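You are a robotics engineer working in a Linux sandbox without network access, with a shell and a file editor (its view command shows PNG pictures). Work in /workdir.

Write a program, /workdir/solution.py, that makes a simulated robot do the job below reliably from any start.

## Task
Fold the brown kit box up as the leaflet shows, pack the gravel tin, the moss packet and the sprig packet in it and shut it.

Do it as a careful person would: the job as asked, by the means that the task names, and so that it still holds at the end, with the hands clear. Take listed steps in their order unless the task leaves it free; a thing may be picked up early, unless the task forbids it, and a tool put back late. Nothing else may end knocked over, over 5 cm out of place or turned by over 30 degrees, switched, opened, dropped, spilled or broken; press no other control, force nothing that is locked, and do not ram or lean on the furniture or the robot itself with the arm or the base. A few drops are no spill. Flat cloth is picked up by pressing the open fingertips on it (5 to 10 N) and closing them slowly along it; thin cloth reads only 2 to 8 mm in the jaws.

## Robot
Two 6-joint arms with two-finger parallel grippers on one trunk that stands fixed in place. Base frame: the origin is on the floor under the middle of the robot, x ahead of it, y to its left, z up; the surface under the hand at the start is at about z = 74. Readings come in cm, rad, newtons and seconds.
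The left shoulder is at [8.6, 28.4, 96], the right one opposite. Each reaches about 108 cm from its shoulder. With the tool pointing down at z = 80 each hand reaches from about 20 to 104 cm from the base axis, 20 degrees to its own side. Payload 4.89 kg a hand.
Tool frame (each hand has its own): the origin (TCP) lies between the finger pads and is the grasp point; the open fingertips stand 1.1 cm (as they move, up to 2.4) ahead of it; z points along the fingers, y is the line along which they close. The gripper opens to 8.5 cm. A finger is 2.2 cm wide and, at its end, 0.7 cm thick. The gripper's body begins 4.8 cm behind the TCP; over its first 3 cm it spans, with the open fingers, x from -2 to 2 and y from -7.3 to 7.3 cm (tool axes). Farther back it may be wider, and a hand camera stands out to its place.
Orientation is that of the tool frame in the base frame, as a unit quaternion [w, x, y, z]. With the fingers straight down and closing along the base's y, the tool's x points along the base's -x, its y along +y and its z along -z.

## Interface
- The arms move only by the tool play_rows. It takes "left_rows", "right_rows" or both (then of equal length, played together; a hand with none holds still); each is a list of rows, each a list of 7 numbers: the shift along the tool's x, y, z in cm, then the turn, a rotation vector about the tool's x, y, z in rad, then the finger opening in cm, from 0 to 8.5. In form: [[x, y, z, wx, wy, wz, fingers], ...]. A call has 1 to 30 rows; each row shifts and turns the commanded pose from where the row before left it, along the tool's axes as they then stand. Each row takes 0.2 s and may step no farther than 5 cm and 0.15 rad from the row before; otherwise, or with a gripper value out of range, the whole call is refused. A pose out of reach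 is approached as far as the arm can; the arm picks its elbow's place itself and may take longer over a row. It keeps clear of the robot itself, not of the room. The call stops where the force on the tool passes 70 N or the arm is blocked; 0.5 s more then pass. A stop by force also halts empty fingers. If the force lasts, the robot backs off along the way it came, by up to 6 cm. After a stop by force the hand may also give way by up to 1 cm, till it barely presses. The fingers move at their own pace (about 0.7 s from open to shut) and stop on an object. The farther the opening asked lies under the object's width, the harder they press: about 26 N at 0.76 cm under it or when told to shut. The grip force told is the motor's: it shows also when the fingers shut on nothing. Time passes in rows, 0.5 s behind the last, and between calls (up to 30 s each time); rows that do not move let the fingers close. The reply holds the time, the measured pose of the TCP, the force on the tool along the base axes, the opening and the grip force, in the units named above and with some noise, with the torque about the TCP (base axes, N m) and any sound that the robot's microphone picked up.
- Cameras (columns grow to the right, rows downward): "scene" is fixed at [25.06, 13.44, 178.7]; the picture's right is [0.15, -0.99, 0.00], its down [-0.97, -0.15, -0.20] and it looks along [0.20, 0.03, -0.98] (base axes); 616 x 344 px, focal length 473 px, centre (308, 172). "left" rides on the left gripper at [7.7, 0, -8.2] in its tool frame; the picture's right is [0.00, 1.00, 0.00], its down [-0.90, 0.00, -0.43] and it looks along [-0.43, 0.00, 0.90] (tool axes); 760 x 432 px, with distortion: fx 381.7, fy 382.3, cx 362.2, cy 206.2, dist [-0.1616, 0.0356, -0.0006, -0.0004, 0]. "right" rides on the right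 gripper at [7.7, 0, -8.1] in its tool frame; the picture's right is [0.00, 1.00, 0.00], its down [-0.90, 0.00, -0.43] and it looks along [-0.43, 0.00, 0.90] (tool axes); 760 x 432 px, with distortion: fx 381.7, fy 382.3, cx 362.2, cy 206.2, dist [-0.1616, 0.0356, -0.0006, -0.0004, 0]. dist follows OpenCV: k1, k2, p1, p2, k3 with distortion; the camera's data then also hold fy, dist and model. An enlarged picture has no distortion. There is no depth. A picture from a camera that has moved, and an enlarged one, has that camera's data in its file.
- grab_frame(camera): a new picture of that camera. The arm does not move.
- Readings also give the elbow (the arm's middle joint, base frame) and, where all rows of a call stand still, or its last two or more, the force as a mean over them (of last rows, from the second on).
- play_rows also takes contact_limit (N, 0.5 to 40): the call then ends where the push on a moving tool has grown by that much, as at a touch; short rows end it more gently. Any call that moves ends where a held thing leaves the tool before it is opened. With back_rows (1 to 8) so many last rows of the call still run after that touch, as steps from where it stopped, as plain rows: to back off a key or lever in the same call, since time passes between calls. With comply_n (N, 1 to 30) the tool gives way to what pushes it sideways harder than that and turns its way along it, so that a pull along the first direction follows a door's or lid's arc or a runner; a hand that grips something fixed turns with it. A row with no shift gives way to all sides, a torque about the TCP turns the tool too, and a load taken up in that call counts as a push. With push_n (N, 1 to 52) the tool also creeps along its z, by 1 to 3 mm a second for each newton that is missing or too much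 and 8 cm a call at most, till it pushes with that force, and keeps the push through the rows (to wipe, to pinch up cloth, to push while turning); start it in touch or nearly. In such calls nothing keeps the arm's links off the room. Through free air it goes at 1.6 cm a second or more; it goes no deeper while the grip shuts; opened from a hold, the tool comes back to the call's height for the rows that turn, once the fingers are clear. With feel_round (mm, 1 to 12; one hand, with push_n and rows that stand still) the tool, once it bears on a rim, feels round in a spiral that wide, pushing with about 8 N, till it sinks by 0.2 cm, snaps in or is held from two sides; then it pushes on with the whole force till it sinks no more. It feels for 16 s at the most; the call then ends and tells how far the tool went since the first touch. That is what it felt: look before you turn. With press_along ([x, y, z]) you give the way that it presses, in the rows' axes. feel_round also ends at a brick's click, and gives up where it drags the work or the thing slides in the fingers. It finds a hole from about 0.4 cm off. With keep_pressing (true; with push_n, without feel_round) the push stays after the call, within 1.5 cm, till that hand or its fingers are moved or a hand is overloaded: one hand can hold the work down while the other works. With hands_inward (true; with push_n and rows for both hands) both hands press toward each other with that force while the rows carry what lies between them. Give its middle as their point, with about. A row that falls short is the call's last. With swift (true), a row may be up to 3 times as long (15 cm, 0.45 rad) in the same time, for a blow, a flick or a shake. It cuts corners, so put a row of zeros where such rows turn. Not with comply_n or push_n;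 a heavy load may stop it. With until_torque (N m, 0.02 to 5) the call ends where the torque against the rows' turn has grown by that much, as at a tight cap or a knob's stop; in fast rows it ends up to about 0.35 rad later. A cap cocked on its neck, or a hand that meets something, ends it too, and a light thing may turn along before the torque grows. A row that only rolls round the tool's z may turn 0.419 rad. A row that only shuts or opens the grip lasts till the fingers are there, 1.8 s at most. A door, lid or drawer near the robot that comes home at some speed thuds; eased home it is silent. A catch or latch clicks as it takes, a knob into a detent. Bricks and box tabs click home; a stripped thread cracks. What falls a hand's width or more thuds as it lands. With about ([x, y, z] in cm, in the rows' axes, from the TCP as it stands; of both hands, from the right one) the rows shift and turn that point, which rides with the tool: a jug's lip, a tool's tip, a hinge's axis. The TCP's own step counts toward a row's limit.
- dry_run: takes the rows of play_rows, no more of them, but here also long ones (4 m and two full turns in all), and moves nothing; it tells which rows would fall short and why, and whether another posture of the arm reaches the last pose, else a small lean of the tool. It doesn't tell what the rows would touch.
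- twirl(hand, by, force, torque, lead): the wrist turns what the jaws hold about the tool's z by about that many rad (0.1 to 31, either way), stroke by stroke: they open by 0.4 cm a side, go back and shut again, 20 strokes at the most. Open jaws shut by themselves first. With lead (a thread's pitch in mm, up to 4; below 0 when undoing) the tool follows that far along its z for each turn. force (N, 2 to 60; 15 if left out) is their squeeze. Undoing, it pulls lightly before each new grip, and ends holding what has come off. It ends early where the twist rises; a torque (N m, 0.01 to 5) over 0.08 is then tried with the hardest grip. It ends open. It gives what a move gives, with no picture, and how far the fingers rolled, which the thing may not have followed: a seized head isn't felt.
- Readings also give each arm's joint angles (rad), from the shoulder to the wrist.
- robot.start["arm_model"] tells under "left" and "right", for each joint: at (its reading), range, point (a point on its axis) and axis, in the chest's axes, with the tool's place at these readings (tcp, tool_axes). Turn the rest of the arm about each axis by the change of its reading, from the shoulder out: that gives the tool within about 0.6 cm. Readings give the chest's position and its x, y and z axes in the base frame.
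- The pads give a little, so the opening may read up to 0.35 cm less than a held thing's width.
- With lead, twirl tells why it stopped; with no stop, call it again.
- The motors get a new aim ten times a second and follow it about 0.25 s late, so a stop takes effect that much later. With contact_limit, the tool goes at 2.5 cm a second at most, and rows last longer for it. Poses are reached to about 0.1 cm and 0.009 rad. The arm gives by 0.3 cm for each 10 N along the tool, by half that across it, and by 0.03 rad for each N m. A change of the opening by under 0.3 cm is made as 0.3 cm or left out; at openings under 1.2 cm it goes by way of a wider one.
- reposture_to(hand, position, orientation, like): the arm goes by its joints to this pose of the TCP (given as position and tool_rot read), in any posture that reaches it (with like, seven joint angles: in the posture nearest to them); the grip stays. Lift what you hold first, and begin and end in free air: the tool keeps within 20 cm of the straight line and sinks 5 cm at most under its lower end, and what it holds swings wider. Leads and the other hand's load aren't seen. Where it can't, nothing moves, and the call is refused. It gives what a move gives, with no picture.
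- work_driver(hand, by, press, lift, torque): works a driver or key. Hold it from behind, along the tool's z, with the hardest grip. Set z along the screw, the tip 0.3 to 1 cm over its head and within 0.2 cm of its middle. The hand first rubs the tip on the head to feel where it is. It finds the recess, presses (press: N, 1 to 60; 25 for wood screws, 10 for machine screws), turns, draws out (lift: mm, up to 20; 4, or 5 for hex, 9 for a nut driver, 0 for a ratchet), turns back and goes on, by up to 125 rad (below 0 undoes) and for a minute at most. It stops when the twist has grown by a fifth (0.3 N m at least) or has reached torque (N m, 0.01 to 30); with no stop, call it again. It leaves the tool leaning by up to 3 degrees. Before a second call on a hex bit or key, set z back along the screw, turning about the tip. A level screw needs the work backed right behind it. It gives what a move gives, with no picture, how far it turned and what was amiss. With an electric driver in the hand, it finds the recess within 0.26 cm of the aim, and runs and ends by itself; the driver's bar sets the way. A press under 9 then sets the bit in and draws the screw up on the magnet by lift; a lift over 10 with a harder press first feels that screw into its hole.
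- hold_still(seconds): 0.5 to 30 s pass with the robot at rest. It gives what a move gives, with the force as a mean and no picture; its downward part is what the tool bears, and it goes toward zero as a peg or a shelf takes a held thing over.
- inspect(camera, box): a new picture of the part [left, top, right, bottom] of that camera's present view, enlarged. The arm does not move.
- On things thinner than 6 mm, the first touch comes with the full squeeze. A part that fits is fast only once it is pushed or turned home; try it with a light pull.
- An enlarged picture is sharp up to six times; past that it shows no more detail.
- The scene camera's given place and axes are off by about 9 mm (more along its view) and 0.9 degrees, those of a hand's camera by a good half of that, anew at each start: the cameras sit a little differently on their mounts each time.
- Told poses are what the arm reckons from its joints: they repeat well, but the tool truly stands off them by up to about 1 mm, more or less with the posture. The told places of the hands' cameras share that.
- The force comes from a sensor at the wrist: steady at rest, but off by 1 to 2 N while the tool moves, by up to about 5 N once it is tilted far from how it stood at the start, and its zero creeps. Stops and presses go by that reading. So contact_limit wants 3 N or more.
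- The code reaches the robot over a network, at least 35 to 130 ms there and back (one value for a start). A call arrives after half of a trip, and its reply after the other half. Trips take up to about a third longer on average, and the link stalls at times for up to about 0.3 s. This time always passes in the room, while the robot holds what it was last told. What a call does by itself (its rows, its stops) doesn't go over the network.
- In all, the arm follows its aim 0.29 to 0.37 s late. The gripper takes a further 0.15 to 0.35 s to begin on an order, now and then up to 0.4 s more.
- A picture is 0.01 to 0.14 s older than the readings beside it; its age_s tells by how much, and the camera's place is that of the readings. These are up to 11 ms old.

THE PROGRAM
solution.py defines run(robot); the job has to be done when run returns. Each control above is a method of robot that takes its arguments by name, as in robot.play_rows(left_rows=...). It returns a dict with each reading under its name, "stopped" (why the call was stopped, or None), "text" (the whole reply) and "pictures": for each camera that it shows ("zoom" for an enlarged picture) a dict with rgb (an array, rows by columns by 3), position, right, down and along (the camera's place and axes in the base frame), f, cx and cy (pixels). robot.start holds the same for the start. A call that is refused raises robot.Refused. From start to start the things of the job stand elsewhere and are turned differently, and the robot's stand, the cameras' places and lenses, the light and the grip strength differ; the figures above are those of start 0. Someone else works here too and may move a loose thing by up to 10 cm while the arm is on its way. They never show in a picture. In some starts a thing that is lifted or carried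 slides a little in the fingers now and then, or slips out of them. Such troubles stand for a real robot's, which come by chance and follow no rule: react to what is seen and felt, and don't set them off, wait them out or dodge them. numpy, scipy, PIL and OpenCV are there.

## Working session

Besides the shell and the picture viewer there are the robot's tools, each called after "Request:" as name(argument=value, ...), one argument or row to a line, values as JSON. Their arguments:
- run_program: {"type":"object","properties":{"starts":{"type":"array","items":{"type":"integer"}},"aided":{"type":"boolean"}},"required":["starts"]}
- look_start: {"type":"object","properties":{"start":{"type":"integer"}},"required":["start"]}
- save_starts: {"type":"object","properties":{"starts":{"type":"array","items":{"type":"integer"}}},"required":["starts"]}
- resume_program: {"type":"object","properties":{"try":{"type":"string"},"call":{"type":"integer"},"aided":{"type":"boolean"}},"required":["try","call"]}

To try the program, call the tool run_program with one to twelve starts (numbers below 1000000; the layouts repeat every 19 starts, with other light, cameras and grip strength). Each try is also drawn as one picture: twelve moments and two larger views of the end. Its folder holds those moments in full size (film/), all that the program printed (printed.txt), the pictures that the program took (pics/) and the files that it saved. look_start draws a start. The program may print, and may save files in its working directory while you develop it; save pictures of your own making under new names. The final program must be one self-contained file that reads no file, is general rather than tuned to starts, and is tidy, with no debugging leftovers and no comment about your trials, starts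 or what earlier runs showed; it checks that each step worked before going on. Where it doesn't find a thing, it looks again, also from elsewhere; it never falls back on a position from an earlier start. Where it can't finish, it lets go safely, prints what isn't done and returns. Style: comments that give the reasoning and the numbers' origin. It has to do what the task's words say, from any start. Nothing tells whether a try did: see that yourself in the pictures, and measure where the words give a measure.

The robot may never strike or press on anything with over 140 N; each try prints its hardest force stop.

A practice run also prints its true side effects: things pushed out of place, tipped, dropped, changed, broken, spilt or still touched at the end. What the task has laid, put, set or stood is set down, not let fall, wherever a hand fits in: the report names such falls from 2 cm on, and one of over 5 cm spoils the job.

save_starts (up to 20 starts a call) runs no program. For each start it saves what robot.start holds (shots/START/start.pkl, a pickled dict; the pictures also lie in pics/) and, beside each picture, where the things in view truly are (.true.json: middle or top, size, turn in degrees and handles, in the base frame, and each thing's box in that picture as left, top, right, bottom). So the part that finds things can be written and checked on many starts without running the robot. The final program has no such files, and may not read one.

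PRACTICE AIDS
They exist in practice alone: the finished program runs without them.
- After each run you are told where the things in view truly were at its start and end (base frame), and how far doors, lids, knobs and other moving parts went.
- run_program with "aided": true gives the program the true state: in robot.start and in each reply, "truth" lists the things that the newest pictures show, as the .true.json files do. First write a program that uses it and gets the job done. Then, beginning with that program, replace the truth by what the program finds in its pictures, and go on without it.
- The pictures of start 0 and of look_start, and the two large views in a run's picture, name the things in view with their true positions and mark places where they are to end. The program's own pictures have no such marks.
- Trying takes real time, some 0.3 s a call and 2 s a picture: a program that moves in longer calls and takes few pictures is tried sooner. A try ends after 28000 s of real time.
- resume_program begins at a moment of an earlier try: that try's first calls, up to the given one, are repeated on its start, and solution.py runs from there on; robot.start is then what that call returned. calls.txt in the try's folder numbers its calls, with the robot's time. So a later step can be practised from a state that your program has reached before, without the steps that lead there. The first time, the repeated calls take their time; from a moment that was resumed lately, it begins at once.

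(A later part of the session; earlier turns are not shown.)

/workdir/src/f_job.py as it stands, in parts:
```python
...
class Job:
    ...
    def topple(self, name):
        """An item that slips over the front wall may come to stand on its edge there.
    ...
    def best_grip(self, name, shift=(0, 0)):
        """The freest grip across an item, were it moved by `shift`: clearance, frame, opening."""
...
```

```bash
cd /workdir; sed -n 1,400p src/f_job.py
```

```text
# ---------------------------------------------------------------- the job

class Job:
    """The leaflet's steps, each with the looks and checks that go with it."""

    def __init__(self, robot):
        self.arms = Arms(robot)
        self.scene = Scene()
        self.place = None  # where the box is meant to stand for the steps at hand
        self.set_down = set()  # the items that the hand has laid in the box

    # ---- looking

    def tip(self, point, rotation, opening, finger=0):
        return self.scene.box.tip(point, rotation, opening, finger)

    def fingertips(self, hand, finger=0):
        return self.scene.box.from_base(self.arms.fingertips(hand, finger))

    def views(self, *hands):
        return [View(self.arms.picture(hand), hand, self.scene.mounts) for hand in hands]

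    def hover(self, poses, hands=HANDS, creases=()):
        """Go to `poses()` and look; if the box is not where it was, follow it and look again."""
        for _ in range(3):
            self.arms.travel(**{hand: pose._replace(position=pose.position + too_close(hand, pose))
                                for hand, pose in poses().items()})
            if self.scene.fit_box(self.views(*hands), creases) < 1.5:
                return
        raise Trouble("the box keeps moving")

    def overview(self, creases=(), height=28):
        self.hover(lambda: dict(left=self.tip((2, 28, height), tool(Y), 8.5),
                                right=self.tip((2, -14, height), tool(-Y), 8.5)), creases=creases)

    def scan_table(self, shapes=({},)):
        """Look over the whole table, first toward its near edge and then toward its back."""
        table, views = Frame(0, 0, 0, self.scene.table_z), []
        for y, lean in ((40, 14), (25, -3)):
            self.arms.travel(left=table.tip((38, y, 44), tool(-X, lean), 8.5),
                             right=table.tip((38, y - 52, 44), tool(-X, lean), 8.5))
            views += self.views(*HANDS)
        self.scene.search_box(views, shapes)
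        return views

    def survey(self):
        views = self.scan_table()
        self.scene.find_items(views)
        self.scene.measure_room(views)

    def calibrate(self):
        """Views far apart at one heading show a camera's roll, other headings its shift, and
        low ones tell shift from tilt."""
        views = []
        for left, right in (((0, 38, 26, tool(-X, 15)), (0, 0, 26, tool(-X, 15))),
                            ((0, 0, 26, tool(-X, 15)), (0, -38, 26, tool(-X, 15))),
                            ((0, 28, 26, tool(Y)), (0, -16, 26, tool(-Y))),
                            ((0, 36, 12, tool(Y)), (0, -15, 12, tool(-Y))),
                            ((0, 24, 14, tool(-Y)), (0, -14, 14, tool(Y)))):
            self.arms.travel(left=self.tip(left[:3], left[3], 8.5),
                             right=self.tip(right[:3], right[3], 8.5))
            views += self.views(*HANDS)
        self.scene.calibrate(views)

    # ---- placing the blank

    def work_place(self, y):
        """Square to the robot, at a handy 46 cm if that leaves table beside each side wall.

        A finger needs 16 cm from the middle; 3 cm more are for the errors of seeing and sliding.
        """
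        near, far = self.scene.near_edge, self.scene.far_limit
        room = min(19, (far - near) / 2)
        return Frame(np.clip(46, near + room, far - room), y, 0, self.scene.table_z)

    def slide_blank(self, goal):
        """Push the blank over the table under both hands' open pads, set far apart."""
        arms, scene, box = self.arms, self.scene, self.scene.box
        start, end = vec(box.x, box.y, box.yaw), vec(goal.x, goal.y, goal.yaw)
        # The pads creep over the card by a fifth of their way, and so go that much farther.
        way = [Frame(*(start + part * (end - start)), 0) for part in np.linspace(0, 1.2, 9)]
        paths = {}
        for hand, side, places in (("left", 1, range(28, 7, -4)), ("right", -1, [-15])):
            for y in places:
                spot = vec(3 if hand == "left" else 0, y, 0)
                # The fingers fold along their closing line, so they are dragged across it.
                heading = (way[-1].to_base(spot) - way[0].to_base(spot)) @ way[4].rotation
                heading *= np.sign(heading @ vec(-1, 0.3 * side, 0)) / np.linalg.norm(heading)
                path = [frame.tip(spot, tool(heading), 8.5) for frame in way]
                if not any(too_close(hand, pose).any() for pose in path):
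                    break
            self.touch_card(hand, spot[:2], tool(heading), 8.5)
            # The arm gives 0.3 cm to 10 N, so aiming 0.7 cm too low presses with about 20 N.
            paths[hand] = [pose._replace(position=pose.position
                                         + (arms.fingertips(hand)[2] - 0.7) * Z) for pose in path]
        scene.table_z = np.mean([arms.fingertips(hand)[2] for hand in HANDS]) - CARD
        arms.move(step=0.5, touch=40, **paths)
        arms.move(**{hand: arms.aim[hand]._replace(position=arms.aim[hand].position + 9 * Z)
                     for hand in HANDS})
        scene.box = Frame(*end, scene.table_z)

    def drag_tray(self, goal):
        """Once the front wall is locked, it is a handle."""
        point = vec(0, WALL_MIDDLE, 2.6)
        self.pinch("right", point, tool(-X), 3 * CARD)
        self.arms.go("right", goal.tip(point, tool(-X), 0), step=2)
        self.unpinch("right")
        self.scene.box = goal

    def bring_to_place(self):
        scene, goal = self.scene, self.place
        is_tray = scene.folds.get("front wall", 0) > 80
        move = self.drag_tray if is_tray else self.slide_blank
        for _ in range(7):
            # Turned first and carried sideways after, the lid keeps off what stands behind it.
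            askew = abs(scene.box.yaw) > 12
            move(self.work_place(min(goal.y, scene.box.y + 4)) if askew else goal)
            self.overview(height=28 if is_tray else 20)
            if scene.box.gap(goal) < 2:
                return
        raise Trouble("the box does not slide")

    def square_up(self):
        """Bring the blank to where both arms reach all round it, clear of the items."""
        scene = self.scene
        x = self.work_place(0).x
        in_line = [y for name in scene.items for item_x, y, _ in scene.item_outline(name)
                   if abs(item_x - x) < 16]
        self.place = self.work_place(np.clip(max(in_line, default=0) - FRONT_END + 4, 22, 28))
        self.overview(height=20)
        self.bring_to_place()

    # ---- ways of handling card

    def touch_card(self, hand, spot, rotation, opening):
        self.arms.travel(**{hand: self.tip((*spot, 9), rotation, opening)})
        if (self.arms.go(hand, self.tip((*spot, 1.6), rotation, opening), step=0.5, touch=12)
                or not self.arms.go(hand, self.tip((*spot, -0.6), rotation, opening),
                                    step=0.15, touch=4)):
            raise Trouble("the card is not felt where it is seen")

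    def hold_down(self, hand, spot, lean):
        """Press the card onto the table with both fingertips, leaning out of the way.

        45 N keep it still against a push of 20 N. Set wider apart, the fingers would splay.
        """
        self.touch_card(hand, spot, tool(np.sign(lean) * Y, 0, lean), 3.5)
        self.arms.press(hand, 45)

    def crease(self, hand, hinge, outward, length, rotation, angle, opening=8.5):
        """Raise a flat panel with the inner face of one finger and fold it over to `angle`.

        No finger gets under card that lies flat, so the pad is pressed against the panel's cut
        edge and takes it up by friction. Once the panel stays up a little, the finger goes
        under it. After six seconds at `angle` the crease keeps 0.6 of it.
        """
        arms = self.arms
        finger = int(np.sign(rotation[:, 1] @ outward))

        def at(reach, height, lean=5):
            return self.tip(vec(*hinge, height) + reach * outward,
                            turn(np.cross(Z, outward), lean) @ rotation, opening, finger)

        arms.go(hand, [at(length + 0.7, 9), at(length + 0.7, 0.6)])
        arms.go(hand, at(length + 0.7, -0.3), step=0.1, touch=3)
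        ground = max(self.fingertips(hand, finger)[2], -0.08)
        unloaded = arms.force(hand)
        # The tip scrapes along the table, or it would ride over the edge. 12 N on the edge
        # lifts the panel and stays well under the push at which the held card slides.
        radius = length - 0.5
        arms.go(hand, [at(length + 0.6, ground - 0.15), at(radius, ground - 0.15)], step=0.2)
        for _ in range(3):
            missing = 12 - (arms.force(hand) - unloaded) @ self.scene.box.rotation @ outward
            if abs(missing) < 1.5:
                break
            radius -= np.clip(missing / 24, -0.4, 0.4)  # arm and pad give 1 cm to 24 N
            arms.go(hand, at(radius, ground - 0.15), step=0.15)
        # The arc tightens as the crease's resistance builds up, which it does over 25 degrees.
        arc = [(radius - np.interp(a, (0, 25), (0, 0.2)), a) for a in np.linspace(3, 70, 24)]
        arms.go(hand, [at(r * cos(a), ground + r * sin(a)) for r, a in arc], step=0.5)
        arms.go(hand, [at(length * cos(70) + 0.8, length * sin(70) + 0.3),
                       at(length + 0.5, length * sin(70)), at(length + 0.5, 0.9)], step=1.5)
        radius, face = length - 1.1, CARD / 2
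        up = [at(length * cos(a) + face * sin(a), max(0.9, length * sin(a) - 1.1))
              for a in np.arange(30, 91, 7.5)]
        over = [at(radius * cos(a) + face * sin(a), face + radius * sin(a) - face * cos(a),
                   np.interp(a, (90, 160), (5, 10))) for a in np.linspace(90, angle, 9)]
        arms.go(hand, up + over[1:], step=1)
        arms.wait(6)
        arms.go(hand, over[-2::-1] + [at(1.5, length - 1), at(1.5, 9)], step=1.5)

    def fold_ear(self, hand, sx, sy, lean, end):
        """Sweep an ear in to the angle `end` with the shut fingers, round its side wall.

        At 3 cm over the table the knuckles pass above the wall, which leans out 0.7 cm there.
        """
        hinge, rotation = vec(sx * (HALF_X + 0.7), sy * EAR_HINGE, 3), tool(sy * Y, lean)
        corners = vec(*[(1.1 * u, half * v, -back) for u in (1, -1) for v in (1, -1)
                        for half, back in ((0.7, 0), (1.25, 0.6), (1.25, 2.3 / cos(lean)))])

        def at(angle, gap=0.0, lift=0.0):
            along = vec(-sx * sin(angle), sy * cos(angle), 0)
            outer = vec(sx * cos(angle), sy * sin(angle), 0)
            return self.tip(hinge + touching(corners @ rotation.T, along, outer, 4.2)
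                            + gap * outer + lift * Z, rotation, 0)

        self.arms.go(hand, [at(0, 1.5, 7), at(0, 1.5)])
        self.arms.go(hand, [at(a) for a in np.linspace(0, end, 19)], step=1)
        self.arms.wait(6)
        self.arms.go(hand, [at(a) for a in np.linspace(end, 70, 6)] + [at(70, 0.3, 7)], step=2)

    def pinch(self, hand, point, rotation, thickness):
        """Take a standing wall between the pads."""
        arms = self.arms
        arms.travel(**{hand: self.tip(point - 9 * rotation[:, 2], rotation, 3)})
        if arms.go(hand, self.tip(point, rotation, 3), step=0.5, touch=8):
            raise Trouble("a finger has landed on the wall it was to take")
        arms.go(hand, [self.tip(point, rotation, 0)] * 4)
        self.check_pinch(hand, thickness)

    def check_pinch(self, hand, thickness):
        if not thickness - 0.2 < self.arms.width(hand) < thickness + 0.4:
            raise Trouble("the wall is not between the fingers")

    def unpinch(self, hand, distance=9):
        self.arms.grip(hand, 3)
        self.arms.sync(hand)
        self.arms.shift(hand, -distance * self.arms.aim[hand].rotation[:, 2])

    def rocked(self, point, rotation, pivot, angle):
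        """The pose of a hand that pinches the box at `point` and tips it about an edge along x."""
        tipped = turn(X, angle)
        return self.tip(pivot + tipped @ (point - pivot), tipped @ rotation, 0)

    # ---- the leaflet's steps

    def look_while_holding(self, hand, pose, creases):
        self.arms.travel(**{hand: pose})
        if self.scene.fit_box(self.views(hand), creases) > 2.5:
            raise Trouble("the box has slid from under the holding hand")

    def look_from_front(self, creases=()):
        self.look_while_holding("right", self.tip((0, -18, 16), tool(-Y), 8.5), creases)

    def look_from_back(self, creases=(), y=42):
        self.look_while_holding("left", self.tip((0, y, 17), tool(Y), 8.5), creases)

    def hold_floor(self):
        """Have the left hand hold the floor down, unless it does so already."""
        if self.fingertips("left")[2] > 1.5:
            self.hover(lambda: dict(left=self.tip((0, 6, 14), tool(Y, 0, 30), 3.5),
                                    right=self.tip((0, -22, 18), tool(-Y), 8.5)), hands=["right"])
            self.hold_down("left", (0, 4), 30)
            self.look_from_front()

    def fold_until(self, name, least, expected, fold, look):
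        """Fold a panel and look at it, until it stays at `least` degrees or more."""
        for _ in range(3):
            if self.scene.folds.get(name, 0) < least:
                fold()
                self.scene.folds[name] = expected
                look([name])
        if self.scene.folds[name] < least:
            raise Trouble(f"the {name} does not stay folded")

    def raise_sides(self):
        """Step 2. The ears stop a side wall at 137 degrees, so it comes back to about 77."""
        self.hold_floor()
        for side, sx in SIDES.items():
            fold = partial(self.crease, "right", (sx * HALF_X, -4), sx * X, WALL, tool(-Y), 137)
            self.fold_until(f"{side} side", 66, 75, fold, self.look_from_front)

    def fold_front_ears(self):
        """Step 3, in front. From 146 degrees an ear comes back to 80, clear of the front wall."""
        self.hold_floor()
        for side, sx in SIDES.items():
            fold = partial(self.fold_ear, "right", sx, -1, 0, 146)
            self.fold_until(f"{side} front ear", 70, 80, fold, self.look_from_front)
        self.arms.ease_off("left", 12 * Z)

    def fold_back_ears(self):
        """Step 3, at the back. These ears must stand square, or they keep the back wall open.

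        At the near ear the left wrist leans away from its own arm.
        """
        self.hover(lambda: dict(left=self.tip((0, 30, 18), tool(Y), 8.5),
                                right=self.tip((0, -4, 14), tool(-Y, 0, -30), 4)), hands=["left"])
        self.hold_down("right", (0, -2), -30)
        self.look_from_back(y=30)
        for side, sx in SIDES.items():
            fold = partial(self.fold_ear, "left", sx, 1, 0 if sx > 0 else 20, 160)
            self.fold_until(f"{side} back ear", 75, 88, fold, partial(self.look_from_back, y=30))
        self.arms.ease_off("right", 12 * Z)

    def bend_front_wall_over(self, grip_point, holder):
        """Get under the flat front end and lead it up and over, till the inner wall lies level."""
        arms, slanted = self.arms, tool(-X, 0, -30)

        def tipped(angles):
            return [self.rocked(grip_point, holder, vec(0, HALF_Y, 0), -a) for a in angles]

        def raising(angle):
            along, outer = vec(0, -cos(angle), sin(angle)), vec(0, -sin(angle), -cos(angle))
            return self.tip(vec(-1, -HALF_Y, CARD / 2) + 9.7 * along + CARD / 2 * outer
                            - 0.8 * slanted[:, 1], slanted, 0)

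        def rolling(angle):
            rotation = tool(-X, 0, np.interp(angle, (0, 90), (-30, 0)))
            along, outer = vec(0, sin(angle), cos(angle)), vec(0, -cos(angle), sin(angle))
            hinge = vec(-1, -HALF_Y + 0.67 * sin(angle / 2), 5.46 + 0.67 * cos(angle / 2))
            corners = vec(*[(0, half * v, -back) for v in (1, -1)
                            for half, back in ((0.7, 0), (1.25, 0.6))])
            return self.tip(hinge + touching(corners @ rotation.T, along, outer, 3.5), rotation, 0)

        # Tipping the tray back by 9 degrees lifts the front end 4.8 cm: room for a finger.
        arms.go("left", tipped((3, 6, 9)), step=0.5)
        arms.go("right", [self.tip((-1, y, z), slanted, 0)
                          for y, z in ((-24, 6), (-21.5, 1.6), (-20.3, 0.8))], step=1.5)
        arms.go("left", tipped((6, 3, 0)), step=0.3)
        arms.press("left", 15)
        arms.go("right", [raising(a) for a in range(15, 91, 5)]
                + [rolling(a) for a in range(5, 81, 5)], step=1)
        # The wall would spring out if let go, so the inner finger keeps it down while the hand
        # opens and the outer finger goes behind the front wall.
        arms.go("right", self.tip((-1, -5.6, 6), tool(-X), 0), step=0.4)
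        if np.linalg.norm(arms.force("right")) < 3:  # its two creases push back with about 9 N
            raise Trouble("the front wall has not come along")
        for opening in (1.4, 2.8, 4.3):
            arms.go("right", self.tip((-1, -6, 6), tool(-X), opening, 1), step=0.3)
        # The near ear has been swept along and props the inner wall. Each time the wall is eased,
        # the ear springs half of the way back.
        for height in (5, 6.2) * 4:
            arms.go("right", self.tip((-1, -6.05, height), tool(-X), 4.3, 1), step=0.4)

    def hook_front_wall(self):
        """The same for a wall that has been rolled before and has sprung out again.

        The outer finger pushes the front wall up, and the inner one comes down on the inner wall.
        """
        arms, slanted = self.arms, tool(-X, 0, -45)
        arms.press("left", 15)
        up = [vec(-1, -HALF_Y - 4.5 * cos(a) - 0.2, 4.5 * sin(a)) for a in range(30, 91, 10)]
        arms.go("right", self.tip(up[0] - 7 * slanted[:, 2], slanted, 8.5, -1))
        arms.go("right", [self.tip(point, slanted, 8.5, -1) for point in up], step=1)
        for opening in (7, 5.5, 4.3):
            arms.go("right", self.tip(up[-1], slanted, opening, -1), step=0.5)
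        arms.go("right", [self.tip(up[-1], tool(-X, 0, lean), 4.3, -1) for lean in (-30, -15, 0)],
                step=0.5)

    def lock_front_wall(self):
        """Roll the level inner wall down between the right hand's fingers and seat its tabs."""
        arms = self.arms

        def at(y, z, opening, finger=0):
            return self.tip((-1, y, z), tool(-X), opening, finger)

        arms.go("right", at(-6.05, 1.9, 4.3, 1), step=0.4)
        for opening, height in ((3, 1.5), (2, 1.6)):
            arms.go("right", at(-10, height, opening, -1), step=0.3)
        # The tabs drag on the floor unless the hand rises a little as it shuts.
        for height in (1.9, 2.2, 2.5, 2.8, 3.1):
            arms.go("right", [at(-9.15, height, 0)] * 3, step=0.15)
            if arms.width("right") < 1.25:
                break
        if not 2.5 * CARD < arms.width("right") < 2.1:
            raise Trouble("the rolled wall is not between the fingers")
        # The pads, sliding down the pinched wall at about 33 N, draw the tabs into the slots.
        for _ in range(4):
            loose = arms.width("right") + 0.6
            arms.grip("right", loose)
            arms.go("right", [at(WALL_MIDDLE, 3.4, loose)] + [at(WALL_MIDDLE, 3.4, 0)] * 4,
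                    step=0.5)
            arms.go("right", at(WALL_MIDDLE - 0.15, 0.4, 0), step=0.15)
            arms.go("right", at(WALL_MIDDLE, 1.5, 0))
            if self.tabs_are_home():
                break
        arms.grip("right", 4)
        arms.go("right", at(WALL_MIDDLE, 8, 4))
        self.press_wall_top()
        if not self.tabs_are_home():
            raise Trouble("the tabs have not clicked into their slots")

    def tabs_are_home(self):
        return self.arms.clicks >= 2

    def press_wall_top(self):
        """Seat the inner wall fully: 30 N on its upper crease, long enough for that to set."""
        above, on, below = (self.tip((-1, -8.9, RIM + z), tool(-X), 0) for z in (4, 0.6, -1.5))
        self.arms.go("right", [above] * 4 + [on])
        self.arms.go("right", below, step=0.1, touch=38)
        self.arms.wait(4)
        self.arms.go("right", above)

    def roll_front_wall(self):
        """Steps 4 to 6: the front wall up, over the ears, and its tabs into the floor's slots.

        The far side is held upright all the while, or the front wall would slip between the two
        splayed sides.
        """
        arms, folds = self.arms, self.scene.folds
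```

```bash
cd /workdir; sed -n 400,800p src/f_job.py
```

```text
        arms, folds = self.arms, self.scene.folds
        holder, grip_point = tool(Y, 0, 30), vec(HALF_X, 2, 2.3)
        self.hover(lambda: dict(left=self.tip((9.9, 4, 12), holder, 4),
                                right=self.tip((0, -22, 18), tool(-Y), 8.5)), hands=["right"])
        arms.travel(right=self.tip((-1, -25, 12), tool(-X, 0, -30), 0))
        arms.go("left", self.tip((9.9, 2, 8), holder, 4))
        if arms.go("left", self.tip((9.9, 2, 2.3), holder, 4), step=0.5, touch=8):
            raise Trouble("a finger has landed on the far side")
        arms.go("left", [self.tip(grip_point, holder, 2.5)] + [self.tip(grip_point, holder, 0)] * 4)
        self.check_pinch("left", CARD)
        if folds.get("front wall", 0) > 80:  # rolled in already, with the tabs beside their slots
            arms.press("left", 15)
            arms.go("right", self.tip((-1, -6.05, 9), tool(-X), 4.3, 1))
        elif folds.get("wall top", 0) + folds.get("inner wall", 0) > 55:
            self.hook_front_wall()
        else:
            self.bend_front_wall_over(grip_point, holder)
        folds.update({"front wall": 50, "wall top": 45, "inner wall": 55})  # if it springs out
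        self.lock_front_wall()
        self.unpinch("left")
        folds.update(TRAY)

    def raise_back_wall(self):
        """Step 7. Pushing on the lid would bend the lid's own crease instead, so the lid stays
        on the table and the tray is stood up over the back wall's crease and let down again.

        The left hand keeps the crease on the table. The half newton metre that it takes would
        turn the card between the pads, so the right hand pushes from under the floor.
        """
        arms, point, rotation = self.arms, vec(HALF_X, 7.2, 1.9), tool(Y, 0, -45)
        lifter = tool(-X, 0, -40)

        def rocking(angles):
            return [self.rocked(point - 0.1 * Z, rotation, vec(0, HALF_Y, 0.05), -a) for a in angles]

        def lifting(angles):
            # The floor's front edge lies on the finger's flank at first, later on its tip.
            return [self.tip(vec(-3, HALF_Y, 0) + turn(X, -a)
                             @ (0, -17.4, -np.interp(a, (20, 35, 50, 90), (2.6, 1.85, 1.25, 0.6))),
                             lifter, 0) for a in angles]

        self.overview()
        aside = self.tip((-3, -36, 16), lifter, 0)
        arms.travel(right=aside)
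        self.pinch("left", point, rotation, CARD)
        arms.go("left", rocking(range(0, 21, 5)), step=0.5)
        arms.go("right", self.tip((-3, -14, 5), lifter, 0))
        arms.go("right", [self.tip((-3, y, 1.1), lifter, 0) for y in (-11.5, -9)] + lifting([20]),
                step=1)
        arms.move(left=rocking(range(20, 93, 4)), right=lifting(range(20, 93, 4)), step=1.5)
        arms.wait(6)
        arms.go("right", [self.tip((-3, -12, 22), lifter, 0), aside])
        arms.go("left", rocking(range(90, -1, -5)), step=0.5)
        self.unpinch("left")
        self.scene.folds.update({"back wall": 30, "lid": 0})
        self.overview(["back wall", "lid"])
        if self.scene.folds["back wall"] < 17:
            raise Trouble("the back wall has not kept its crease")

    def in_box(self, name):
        return name in self.scene.items and np.abs(
            self.scene.box.from_base(self.scene.item_outline(name))[:, :2]).max() < HALF_Y

    def sighted(self, name, x, y, height):
        pose = Frame(0, 0, 0, self.scene.table_z).tip((x, y, height), tool(-X), 8.5)
        self.arms.travel(right=pose._replace(position=pose.position + too_close("right", pose)))
        return name in self.scene.find_items(self.views("right"))

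    def look_closely(self, name):
        """Look from right above the item's last place, then from aside, out of the glare."""
        for dx, dy, height in ((0, 0, 14), (-4, -7, 18), (-6, 0, 28), (0, 0, 14)):
            before = self.scene.items[name]
            if self.sighted(name, before.x + dx, before.y + dy, height) and np.linalg.norm(
                    self.scene.items[name].origin - before.origin) < 3:
                return True
        return False

    def look_for(self, name):
        """Look where the item was seen last, and then all over the table."""
        if name in self.scene.items and self.look_closely(name):
            return
        for x, y in ((45, 0), (45, -25), (65, -25), (65, 0), (45, 22), (30, -12), (32, 22)):
            if self.sighted(name, x, y, 40) and self.look_closely(name):
                return
        raise Trouble(f"the {name} is nowhere to be seen")

    def topple(self, name):
        """An item that slips over the front wall may come to stand on its edge there.

        None of the three stands at a tilt of over 27 degrees, so the tray is tipped both ways.
        """
        point = vec(-7 if ITEMS[name].spot[0] > 0 else 7, WALL_MIDDLE, 2.6)
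        self.overview()
        self.arms.travel(left=self.tip((0, 46, 30), tool(Y), 8.5))
        self.pinch("right", point, tool(-X), 3 * CARD)
        for edge, angle in ((-HALF_Y, 32), (HALF_Y, -32)):
            self.arms.go("right", [self.rocked(point, tool(-X), vec(0, edge, 0), angle * part)
                                   for part in 1 - np.abs(np.linspace(-1, 1, 17))], step=1)
        self.unpinch("right")
        self.overview()

    def best_grip(self, name, shift=(0, 0)):
        """The freest grip across an item, were it moved by `shift`: clearance, frame, opening."""
        scene, item, (length, width) = self.scene, self.scene.items[name], ITEMS[name][:2]
        grips = []
        for yaw in (0, 30, -30, 60, -60, 90) if length == width else [item.yaw]:
            for opening in (width + 2.5, width + 1.3):
                frame = Frame(item.x + shift[0], item.y + shift[1], yaw, scene.table_z)
                # The fingers' backs, and the links that stand out 3.5 cm over their tips.
                hand = [(x, sign * (opening / 2 + y), z) for x in (-1.3, 0, 1.3) for sign in (1, -1)
                        for y, z in ((0, 0.8), (0.6, 0.8), (1.25, 1.4), (1.65, 4.3), (2.05, 4.3))]
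                grips.append((min(scene.clearance(frame.to_base(hand), name), 0.5), frame, opening))
        return max(grips, key=lambda grip: grip[0])

    def nudge(self, name):
        """Draw an item clear of its neighbours with the fingertips on its top."""
        arms, scene, item = self.arms, self.scene, self.scene.items[name]
        low, high = scene.near_edge + 6, scene.far_limit - 6

        def merit(shift):
            way = [scene.item_outline(name) + part * shift for part in (0.3, 0.6, 1)]
            if (not min(low, item.x) <= item.x + shift[0] <= max(high, item.x)
                    or scene.clearance(np.concatenate(way), name) < -0.1):
                return -9
            return self.best_grip(name, shift)[0]

        shift = max((length * vec(cos(a), sin(a), 0) for length in (2, 4, 6)
                     for a in range(0, 360, 30)), key=merit)
        rotation = tool(shift / np.linalg.norm(shift) * (-1 if shift[0] > 0 else 1))
        table, top = Frame(item.x, item.y, 0, scene.table_z), 0.5 * shift / np.linalg.norm(shift)
        arms.travel(right=table.tip(top + 9 * Z, rotation, 0))
        arms.go("right", table.tip(top + 1.5 * Z, rotation, 0), step=0.3, touch=4)
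        # The pads creep over it by a fifth of their way.
        arms.shift("right", -0.15 * Z)
        arms.shift("right", 1.2 * shift, step=0.4, touch=12)
        arms.shift("right", 9 * Z)

    def pack_item(self, name):
        arms, spot = self.arms, ITEMS[name].spot
        _, frame, opening = self.best_grip(name)
        # Close to the robot, the wrist leans away from its own arm.
        shift = too_close("right", frame.tip((0, 0, 0.8), tool(-X), opening)) @ frame.rotation
        rotation = tool(-X, *np.degrees(shift[:2] / 26))
        floor = CARD * self.in_box(name)
        arms.travel(right=frame.tip((0, 0, 8), rotation, opening))
        # A wall or another item may stop the hand early, yet with the item between the pads.
        arms.go("right", frame.tip((0, 0, floor + 0.8), rotation, opening), step=0.5, touch=5)
        if self.fingertips("right")[2] > 2 * ITEM_HEIGHT:
            raise Trouble(f"a finger has landed on something beside the {name}")
        arms.grip("right", 0)
        width = arms.width("right")
        # The pads' give takes up to 0.35 cm off the reading. The three items differ by more.
        if not -0.45 < width - ITEMS[name].width < 0.3:
            raise Trouble(f"the {name} is not between the fingers")

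        def carry(frame, points, **options):
            poses = [frame.tip(point, rotation, width)._replace(opening=0) for point in points]
            arms.go("right", poses, carrying=True, **options)
            if arms.width("right") < width - 0.5:
                raise Trouble(f"the {name} has slipped from the fingers")

        # It is carried low, just over the other items, and raised only to cross the wall.
        way = [(spot[0], -17, 4), (spot[0], -17, 8)] if self.fingertips("right")[1] < -17 else []
        carry(frame, [(0, 0, 4 if way else 8)], step=3)
        carry(self.scene.box, way + [(*spot, 8), (*spot, 4)], step=3)
        carry(self.scene.box, [(*spot, 0.6 + CARD)], step=0.4, touch=4)
        self.set_down.add(name)
        self.scene.items[name] = Frame(*self.scene.box.to_base((*spot, 0))[:2], self.scene.box.yaw,
                                       self.scene.table_z)
        arms.grip("right", min(width + 1.1, 8.5))
        arms.shift("right", 9 * Z)

    def pack(self):
        """The item with the most room for the fingers goes first.

        One that has merely fallen into the box goes before all: it is taken up and laid properly.
        """
        attempts = dict.fromkeys(ITEMS, 0)

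        def urgency(name):
            clearance = self.best_grip(name)[0] if name in self.scene.items else -9
            return 20 * self.in_box(name) + clearance - attempts[name]

        while True:
            waiting = [name for name in ITEMS if not self.in_box(name)
                       or name not in self.set_down and attempts[name] < 5]
            if not waiting:
                return
            name = max(waiting, key=urgency)
            attempts[name] += 1
            if attempts[name] > 6:
                raise Trouble(f"the {name} does not get into the box")
            self.set_down.discard(name)
            self.overview()
            self.look_for(name)
            try:
                if self.best_grip(name)[0] < 0 and attempts[name] % 2 or attempts[name] == 4:
                    self.nudge(name)
                    self.look_for(name)
                self.pack_item(name)
            except self.arms.hitches as trouble:
                print(f"Trying again: {trouble}")
                self.let_go()
            self.look_for(name)

    def draw_tray_over(self):
        """To where the items lay, so that the left arm reaches round the lid."""
        self.place = self.work_place(-8)
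        self.overview()
        if self.scene.box.gap(self.place) > 2:
            self.bring_to_place()

    def fold_wings_and_flap(self):
        """Step 8, with the lid laid on the table for it.

        The wings must stand square to pass inside the side walls. The flap is left at about 63
        degrees: it then springs against the front wall and keeps the lid shut.
        """
        self.arms.travel(left=self.tip((0, 46, 22), tool(Y), 8.5))
        self.hold_down("right", (0, 19.5), -25)
        self.scene.folds.update({"back wall": 0, "lid": 0})
        self.look_from_back()
        fold = partial(self.crease, "left", (0, FLAP_HINGE), Y, FLAP_END - FLAP_HINGE, tool(-X),
                       110, opening=3)
        self.fold_until("flap", 45, 62, fold, self.look_from_back)
        self.scene.folds["flap"] = 62  # from behind, its outline is the same at 115 degrees
        for side, sx in SIDES.items():
            fold = partial(self.crease, "left", (sx * WING_HINGE, 28), sx * X,
                           WING_END - WING_HINGE, tool(Y), 160)
            self.fold_until(f"{side} wing", 75, 92, fold, self.look_from_back)
        self.arms.ease_off("right", 12 * Z)

    def behind(self, hinge, reach, angle):
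        """The left hand's shut fingers on the outside of a panel that stands at `angle`."""
        pusher = tool(Y, 0, 45)
        along, outer = vec(0, cos(angle), sin(angle)), vec(0, sin(angle), -cos(angle))
        corners = np.outer((1.1, -1.1), pusher[:, 0])
        return self.tip(hinge + touching(corners, along, outer, reach), pusher, 0)

    def stand_lid_up(self):
        """Tip the tray forward to get a finger under the lid's end, and lead the lid up."""
        arms, pusher, point = self.arms, tool(Y, 0, 45), vec(0, WALL_MIDDLE, 2.4)

        def tipped(angles):
            return [self.rocked(point, tool(-X), vec(0, -HALF_Y - CARD / 2, 0), a) for a in angles]

        def under_end(angles):
            return [self.tip(BACK_CREASE + 23.75 * vec(0, cos(a), sin(a)) + pusher @ (1.1, 0, 2.5),
                             pusher, 0) for a in angles]

        self.pinch("right", point, tool(-X), 3 * CARD)
        arms.travel(left=self.tip((0, 40, 10), pusher, 0))
        arms.go("left", self.tip((0, 37, 2), pusher, 0))
        arms.go("right", tipped(range(2, 13, 2)), step=0.5)
        arms.go("left", under_end([9]), step=1)
        arms.move(left=under_end((10, 14, 18)), right=tipped((8, 4, 0)), step=1)
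        arms.go("left", under_end(range(22, 47, 4))
                + [self.behind(BACK_CREASE, 21, a) for a in range(50, 96, 5)], step=2)
        arms.go("left", [self.behind(LID_CREASE, reach, 98) for reach in (14, 12, 10)], step=1.5)
        self.unpinch("right", 5)

    def lean_lid_over(self):
        """Bend the lid's own crease to 65 degrees, while the right hand holds the front wall.

        The fingers' slanted ends come down on the wall's outer edge, and so also bar its way.
        """
        arms, holder = self.arms, tool(-Y, 0, -40)
        arms.go("right", [self.tip((0, y, z), holder, 6) for y, z in ((-12, 8), (-10, 6.8))])
        if not arms.go("right", self.tip((0, -10, 4.5), holder, 6), step=0.15, touch=3):
            raise Trouble("the front wall is not felt where it is seen")
        arms.press("right", 10)
        if self.fingertips("right")[2] < RIM - 1:
            raise Trouble("the fingers have slid off the front wall")
        arms.go("left", [self.behind(LID_CREASE, 10, a) for a in range(100, 141, 5)], step=1.5)
        arms.wait(3)
        arms.ease_off("right", 0.6 * Z)
        arms.go("right", self.tip((0, -22, 14), holder, 6))
        arms.go("left", [self.behind(LID_CREASE, reach, a)
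                         for a, reach in ((145, 9.3), (150, 8.6), (155, 8))], step=1.5)
        self.scene.folds.update({"back wall": 90, "lid": 64})
        self.look_from_front()

    def tuck_flap(self):
        """The right hand straddles the lid's front corner, which it bends in and leads down."""
        arms, backstop = self.arms, tool(Y, 0, 30)

        def astride(gape, out, hinge_y):
            along, outer = vec(0, -cos(gape), sin(gape)), vec(0, sin(gape), cos(gape))
            reach = FLAP_HINGE - LID_HINGE + out - 7 * cos(22)
            return self.tip(vec(0, hinge_y, LID_CREASE[2]) + reach * along + CARD / 2 * outer,
                            tool(-X, 0, gape - 22), 7, 1)

        arms.go("right", [self.tip((0, -16, 22), tool(-X), 7), astride(40, 3, HALF_Y)])
        arms.go("right", [astride(gape, 3, HALF_Y) for gape in (35, 30, 24)], step=1.5)
        arms.go("left", [self.tip((0, 7, 14), tool(Y, 0, 45), 0)]
                + [self.tip(point, backstop, 8.5) for point in ((0, 16, 12), (0, 14, 1))])
        arms.go("left", self.tip((0, 11.15, 1), backstop, 8.5), step=1)
        arms.go("right", [astride(24, out, 10.35) for out in (1.5, 0.5, -0.5)]
                + [astride(gape, -0.5, 10.35) for gape in (20, 16, 13, 10)], step=0.5)
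        arms.go("right", [astride(gape, 2.5, 10.65) for gape in (10, 6, 3, 0, -1)], step=0.5)
        arms.wait(3)
        arms.shift("right", 10 * Z)
        arms.go("left", [self.tip((0, 15, 3), backstop, 8.5), self.tip((0, 30, 20), backstop, 8.5)])

    def lid_gape(self):
        self.overview(["back wall", "lid"])
        return 180 - self.scene.folds["back wall"] - self.scene.folds["lid"]

    def shut(self):
        """Step 9."""
        folds, gape = self.scene.folds, self.lid_gape()
        if gape > 140:
            self.stand_lid_up()
        elif gape > 12:
            self.arms.travel(left=self.tip((0, 32, 18), tool(Y, 0, 45), 0),
                             right=self.tip((0, -22, 14), tool(-Y, 0, -40), 0))
        if gape > 12:
            self.lean_lid_over()
            self.tuck_flap()
            folds.update({"back wall": 88, "lid": 92, "flap": 75})
            gape = self.lid_gape()
        if gape < 12:
            self.press_wall_top()
            gape = self.lid_gape()
        if gape > 4 or folds["back wall"] < 80:
            raise Trouble("the lid stands open")

    # ---- carrying on after trouble

    def let_go(self):
        """Set down what hangs in the fingers, open them and draw both hands back and up."""
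        arms, hitches = self.arms, self.arms.hitches
        arms.wait(1)  # fingers that have lost their load take that long to shut
        for hand in ("right", "left"):
            height = arms.fingertips(hand)[2] - self.scene.table_z
            with suppress(*hitches):
                if arms.width(hand) > arms.aim[hand].opening + 1.5 and height > 1.5:
                    arms.shift(hand, (1 - height) * Z, step=0.4, touch=4)
            if height < 24:
                with suppress(*hitches):
                    arms.grip(hand, min(max(arms.width(hand) + 1.5, 3), 8.5))
                    arms.ease_off(hand, -8 * arms.aim[hand].rotation[:, 2])
                with suppress(*hitches):
                    arms.shift(hand, max(0, self.scene.table_z + 26 - arms.fingertips(hand)[2]) * Z)

    def find_box_again(self):
        """After trouble the box may have moved and its loose panels may stand otherwise."""
        if self.tabs_are_home():
            self.scene.folds.update(TRAY)
            loose, angles = ("back wall", "lid"), [(0, 0), (25, 0), (75, 50), (88, 92)]
        else:
            loose = ("front wall", "wall top", "inner wall", "far side", "near side")
            angles = [(5, 0, 0), (50, 45, 55), (90, 80, 100, 90, 90)]
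        try:
            self.overview(loose)
        except Trouble:
            self.scan_table([{**self.scene.folds, **dict(zip(loose, shape))} for shape in angles])
            self.overview(loose)
        if self.scene.box.gap(self.place) > 5:
            self.bring_to_place()

    def work(self, steps):
        """Each step has four attempts."""
        for index, step in enumerate(steps):
            for attempt in range(4):
                try:
                    if attempt and self.place is not None:
                        self.find_box_again()
                    step()
                    break
                except self.arms.hitches as trouble:
                    print(f"Trouble in {step.__name__}: {trouble}")
                    self.let_go()
            else:
                print("Not done:", ", ".join(left.__name__ for left in steps[index:]))
                return
        print("The box is folded, packed and shut.")


def touching(corners, along, outer, reach):
    """Where fingertips must be, from a hinge, to touch a panel `reach` cm along its outer face.

    `corners` are the fingers' corners as seen from the tips. The contact passes smoothly from
    one corner to the next as the panel turns.
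    """
    depth = -corners @ outer
    weights = np.exp(4 * (depth - depth.max()))
    contact = weights @ corners / weights.sum()
    return (reach - contact @ along) * along + (CARD / 2 + depth.max()) * outer


def run(robot):
    job = Job(robot)
    job.work([job.survey, job.square_up, job.calibrate, job.raise_sides, job.fold_front_ears,
              job.fold_back_ears, job.roll_front_wall, job.raise_back_wall, job.pack,
              job.draw_tray_over, job.fold_wings_and_flap, job.shut])
```

```bash
cd /workdir; cp -r src dev/src_089; python3 - <<'E'
import re
p='src/f_job.py'
s=open(p).read()
i=s.index('    def topple(self, name):'); j=s.index('    def best_grip(')
s=s[:i]+s[j:]
open(p,'w').write(s)
E
cat mk.py; cat dev/z_debug.py; cat dev/lg.sh; SAVE=0 ./mk.py dev -; awk 'length>100 {print FILENAME": "FNR}' src/*.py; df -h /workdir | tail -1; du -sh runs
```

```text
#!/usr/bin/env python3
"""mk.py final | dev [LAST] [RUN START STEP] ; builds solution.py"""
import sys,glob,re,os
src=''.join(open(f).read() for f in sorted(glob.glob('/workdir/src/*.py')))
a=sys.argv[1:]
if a[0]=='dev':
    names=open('/workdir/dev/stepnames.txt').read().split()
    last=a[1] if len(a)>1 and a[1]!='-' else names[-1]; first=names[0]; st=None
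    if len(a)>2:
        d=f'/workdir/runs/{int(a[2]):03d}_start{a[3]}'; first=a[4]
        l=[l for l in open(d+'/states.txt') if l.startswith(first+' ')][int(a[5]) if len(a)>5 else 0]
        _,n,st=l.split(' ',2); tot=re.search(r'^end (\d+)',open(d+'/printed.txt').read(),re.M); off=len(open(d+'/calls.txt').readlines())-int(tot.group(1)) if tot else 0; print('resume',os.path.basename(d),'call',int(n)+off,'(offset',off,')')
    src+=open('/workdir/dev/z_debug.py').read()+f'STEP_NAMES={names!r}\nFIRST={first!r}\nLAST={last!r}\nSTATE={st}\nSAVE={os.environ.get("SAVE","1")}\n'
    if os.path.exists('/workdir/dev/extra.py'): src+=open('/workdir/dev/extra.py').read()
else: src=src.rstrip()+'\n'
open('/workdir/solution.py','w').write(src)
compile(src,'solution.py','exec')

# ================= development only
import pickle, time as _time
np.set_printoptions(precision=2, suppress=True, linewidth=220)
_PIV={'back wall':(0,9.65),'front wall':(0,-9.65),'left side':(-9.15,0),'right side':(9.15,0)}
_SH={'left side':'NS','right side':'FS','left front ear':'NFE','right front ear':'FFE','left back ear':'NBE','right back ear':'FBE','front wall':'FW','wall top':'WT','inner wall':'IW','back wall':'BW','lid':'LID','left lid wing':'NW','right lid wing':'FWG','lid flap':'FL'}
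_TN={'near side':'left side','far side':'right side','near front ear':'left front ear','far front ear':'right front ear','near back ear':'left back ear','far back ear':'right back ear','near wing':'left lid wing','far wing':'right lid wing','flap':'lid flap'}
class Spy:
    def __init__(s,robot):
        s.r=robot; s.start=robot.start; s.Refused=robot.Refused; s.n=0; s.T={}; s.log=open('log.txt','w'); s.job=None; s.last={}; s.see(robot.start); s.ang={}; s.t=0
    def see(s,r):
        t=r.get('truth')
        if t is None: return
        if isinstance(t,dict): t=t['things']
        s.T={x['name'].replace('brown kit box ',''):x for x in t}; s.last.update(s.T)
    def true_box(s):
        T=s.T
        if 'brown kit box' not in T: return None
        A=[(0,0)];B=[T['brown kit box']['centre'][:2]]
        for n in _PIV:
            if n in T: A.append(_PIV[n]);B.append(T[n]['pivot'][:2])
        A=np.array(A,float);B=np.array(B,float); a=A-A.mean(0); b=B-B.mean(0)
        ang=np.arctan2((a[:,0]*b[:,1]-a[:,1]*b[:,0]).sum(),(a*b).sum()) if len(A)>2 else np.radians(T['brown kit box']['yaw'])
        R=np.array([[np.cos(ang),-np.sin(ang)],[np.sin(ang),np.cos(ang)]])
        return np.r_[B.mean(0)-R@A.mean(0),np.degrees(ang)]
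    def changes(s,full=False):
        o=''
        for k,v in _SH.items():
            if k in s.last:
                a=s.last[k]['now']
                if (full and abs(a)>1) or abs(a-s.ang.get(k,0))>=1: o+=f' {v}={a:.0f}'; s.ang[k]=a
        return o
    def __getattr__(s,name):
        f=getattr(s.r,name)
        def call(**kw):
            r=f(**kw); s.n+=1; s.see(r); s.t=r.get('time_s',s.t)
            if name!='grab_frame' and s.job:
                o=f'{s.n:4d} {s.t:5.0f} {name[:4]}'
                box=s.job.scene.box or Frame(0,0,0,74); old=s.job.arms.reply; s.job.arms.reply=r
                for h in HANDS:
                    if h+'_rows' in kw: o+=f" {h[0]}{box.from_base(s.job.arms.fingertips(h))} w{r[h+'_grip_width']:.2f} F{np.round(np.array(r[h+'_wrist_force'])@box.rotation).astype(int)}"
                s.job.arms.reply=old
                o+=s.changes(); tb=s.true_box()
                if tb is not None:
                    d=tb-(box.x,box.y,box.yaw)
                    if np.abs(d*(1,1,.3)).max()>0.25: o+=f' off{d}'
                    if s.T['brown kit box']['tilt']: o+=f" tilt{s.T['brown kit box']['tilt']}"
                if r.get('stopped'): o+=' STOP '+(r['stopped'][:70] if 'as was asked' not in r['stopped'] else 'touch')
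                o+=''.join(' '+l for l in r['text'].splitlines() if l.startswith('heard'))
                print(o,file=s.log,flush=True)
            return r
        return call
def instrument(job,spy):
    spy.job=job; S=job.scene; k=[0]
    def say(*a):
        print(*a,file=spy.log,flush=True)
    pic=job.arms.picture; recent={}
    def picture(hand):
        p=pic(hand); recent[hand]=p; return p
    job.arms.picture=picture
    vw=job.views
    def views(*hands):
        vs=vw(*hands)
        for v in vs: v.raw=recent[v.hand]
        return vs
    job.views=views
    def wrap(name):
        f=getattr(S,name)
        def g(views,*a,**kw):
            k[0]+=1; st=state(job); err=None
            try: return f(views,*a,**kw)
            except Trouble as e: err=e; raise
            finally:
                if SAVE or err: pickle.dump(dict(fn=name,args=a,state=st,pics=[(v.hand,v.raw) for v in views],truth=dict(spy.last),tb=spy.true_box()),open(f'f{k[0]:03d}_{name}.pkl','wb'))
                o=f'   #{k[0]} {name}'; tb=spy.true_box(); b=S.box
                if name=='find_item':
                    it=S.items.get(a[0]); t=spy.last.get(a[0]); o+=f' {a[0]} '+(f'{vec(it.x,it.y,it.yaw)}' if it else 'none')
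                    if it and t: o+=f" err {vec(it.x-t['centre'][0],it.y-t['centre'][1],(it.yaw-t['yaw']+90)%180-90)}"
                elif name=='measure_room': o+=f' edge {S.near_edge} far {S.far_limit} leaflet {spy.last.get("leaflet",{}).get("centre")} {spy.last.get("leaflet",{}).get("yaw")}'
                elif b:
                    o+=f' {vec(b.x,b.y,b.yaw)} z{S.table_z:.2f}'+(f' err {vec(b.x,b.y,b.yaw)-tb}' if tb is not None else '')
                    for c in (a[0] if a and name=='fit_box' else ()): o+=f" {c}={S.folds.get(c,0):.0f}/{spy.last.get(_TN.get(c,c),{}).get('now')}"
                    if name=='calibrate': o+=f' {S.mounts}'
                say(o,err or '')
        setattr(S,name,g)
    for n in('search_box','fit_box','calibrate','find_item','measure_room'): wrap(n)
    def step(name):
        f=getattr(job,name)
        def g(*a,**kw):
            say(f'== {name} call {spy.n}'+spy.changes(True))
            print(name,spy.n,repr(state(job)),file=open('states.txt','a'))
            try: return f(*a,**kw)
            except Trouble as e: say('!! trouble in',name,':',e); raise
        g.__name__=name; setattr(job,name,g)
    for n in STEP_NAMES: step(n)
def state(job):
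    S=job.scene; fr=lambda b:b and [float(b.x),float(b.y),float(b.yaw),float(b.table_z)]
    return dict(mounts={h:[float(x) for x in m] for h,m in S.mounts.items()},table_z=float(S.table_z),box=fr(S.box),folds={k:float(v) for k,v in S.folds.items()},items={k:fr(v) for k,v in S.items.items()},near_edge=S.near_edge and float(S.near_edge),far_limit=S.far_limit and float(S.far_limit),set_down=sorted(job.set_down),clicks=job.arms.clicks,place=fr(job.place),openings={h:float(job.arms.aim[h].opening) for h in HANDS})
def restore(S,st):
    S.mounts.update({h:vec(*m) for h,m in st['mounts'].items()}); S.table_z=st['table_z']; S.box=st['box'] and Frame(*st['box']); S.folds=dict(st['folds']); S.items={k:Frame(*v) for k,v in st['items'].items()}; S.near_edge=st['near_edge']; S.far_limit=st['far_limit']
def run(robot):
    t0=_time.time(); spy=Spy(robot); job=Job(spy); instrument(job,spy)
    names=STEP_NAMES[STEP_NAMES.index(FIRST):STEP_NAMES.index(LAST)+1]
    if STATE:
        restore(job.scene,STATE); job.set_down=set(STATE.get('set_down',())); job.arms.clicks=STATE.get('clicks',2*(STATE['folds'].get('wall top',0)==90)); job.place=STATE.get('place') and Frame(*STATE['place']) or job.scene.box
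        for h in HANDS: job.arms.aim[h]=job.arms.aim[h]._replace(opening=STATE['openings'][h])
    try:
        if hasattr(job,'work'): job.work([getattr(job,n) for n in names])
        else:
            for n in names: getattr(job,n)()
    except Trouble as e: print('TROUBLE',e)
    print('end',spy.n,'calls',f'{spy.t:.0f} s sim, {_time.time()-t0:.0f} s real',spy.changes(True))
#!/bin/bash
# lg.sh RUN START [pattern]: vision and step lines
for s in ${2//,/ }; do echo "--- $s"; grep -E "${3:-^(==|!!|   #)|STOP [^t]|heard}" /workdir/runs/$(printf %03d $1)_start$s/log.txt | cut -c1-${W:-200}; done
src/f_job.py: 433
/dev/vda        252G  4.6G   77G   6% /
3.2G	runs
```

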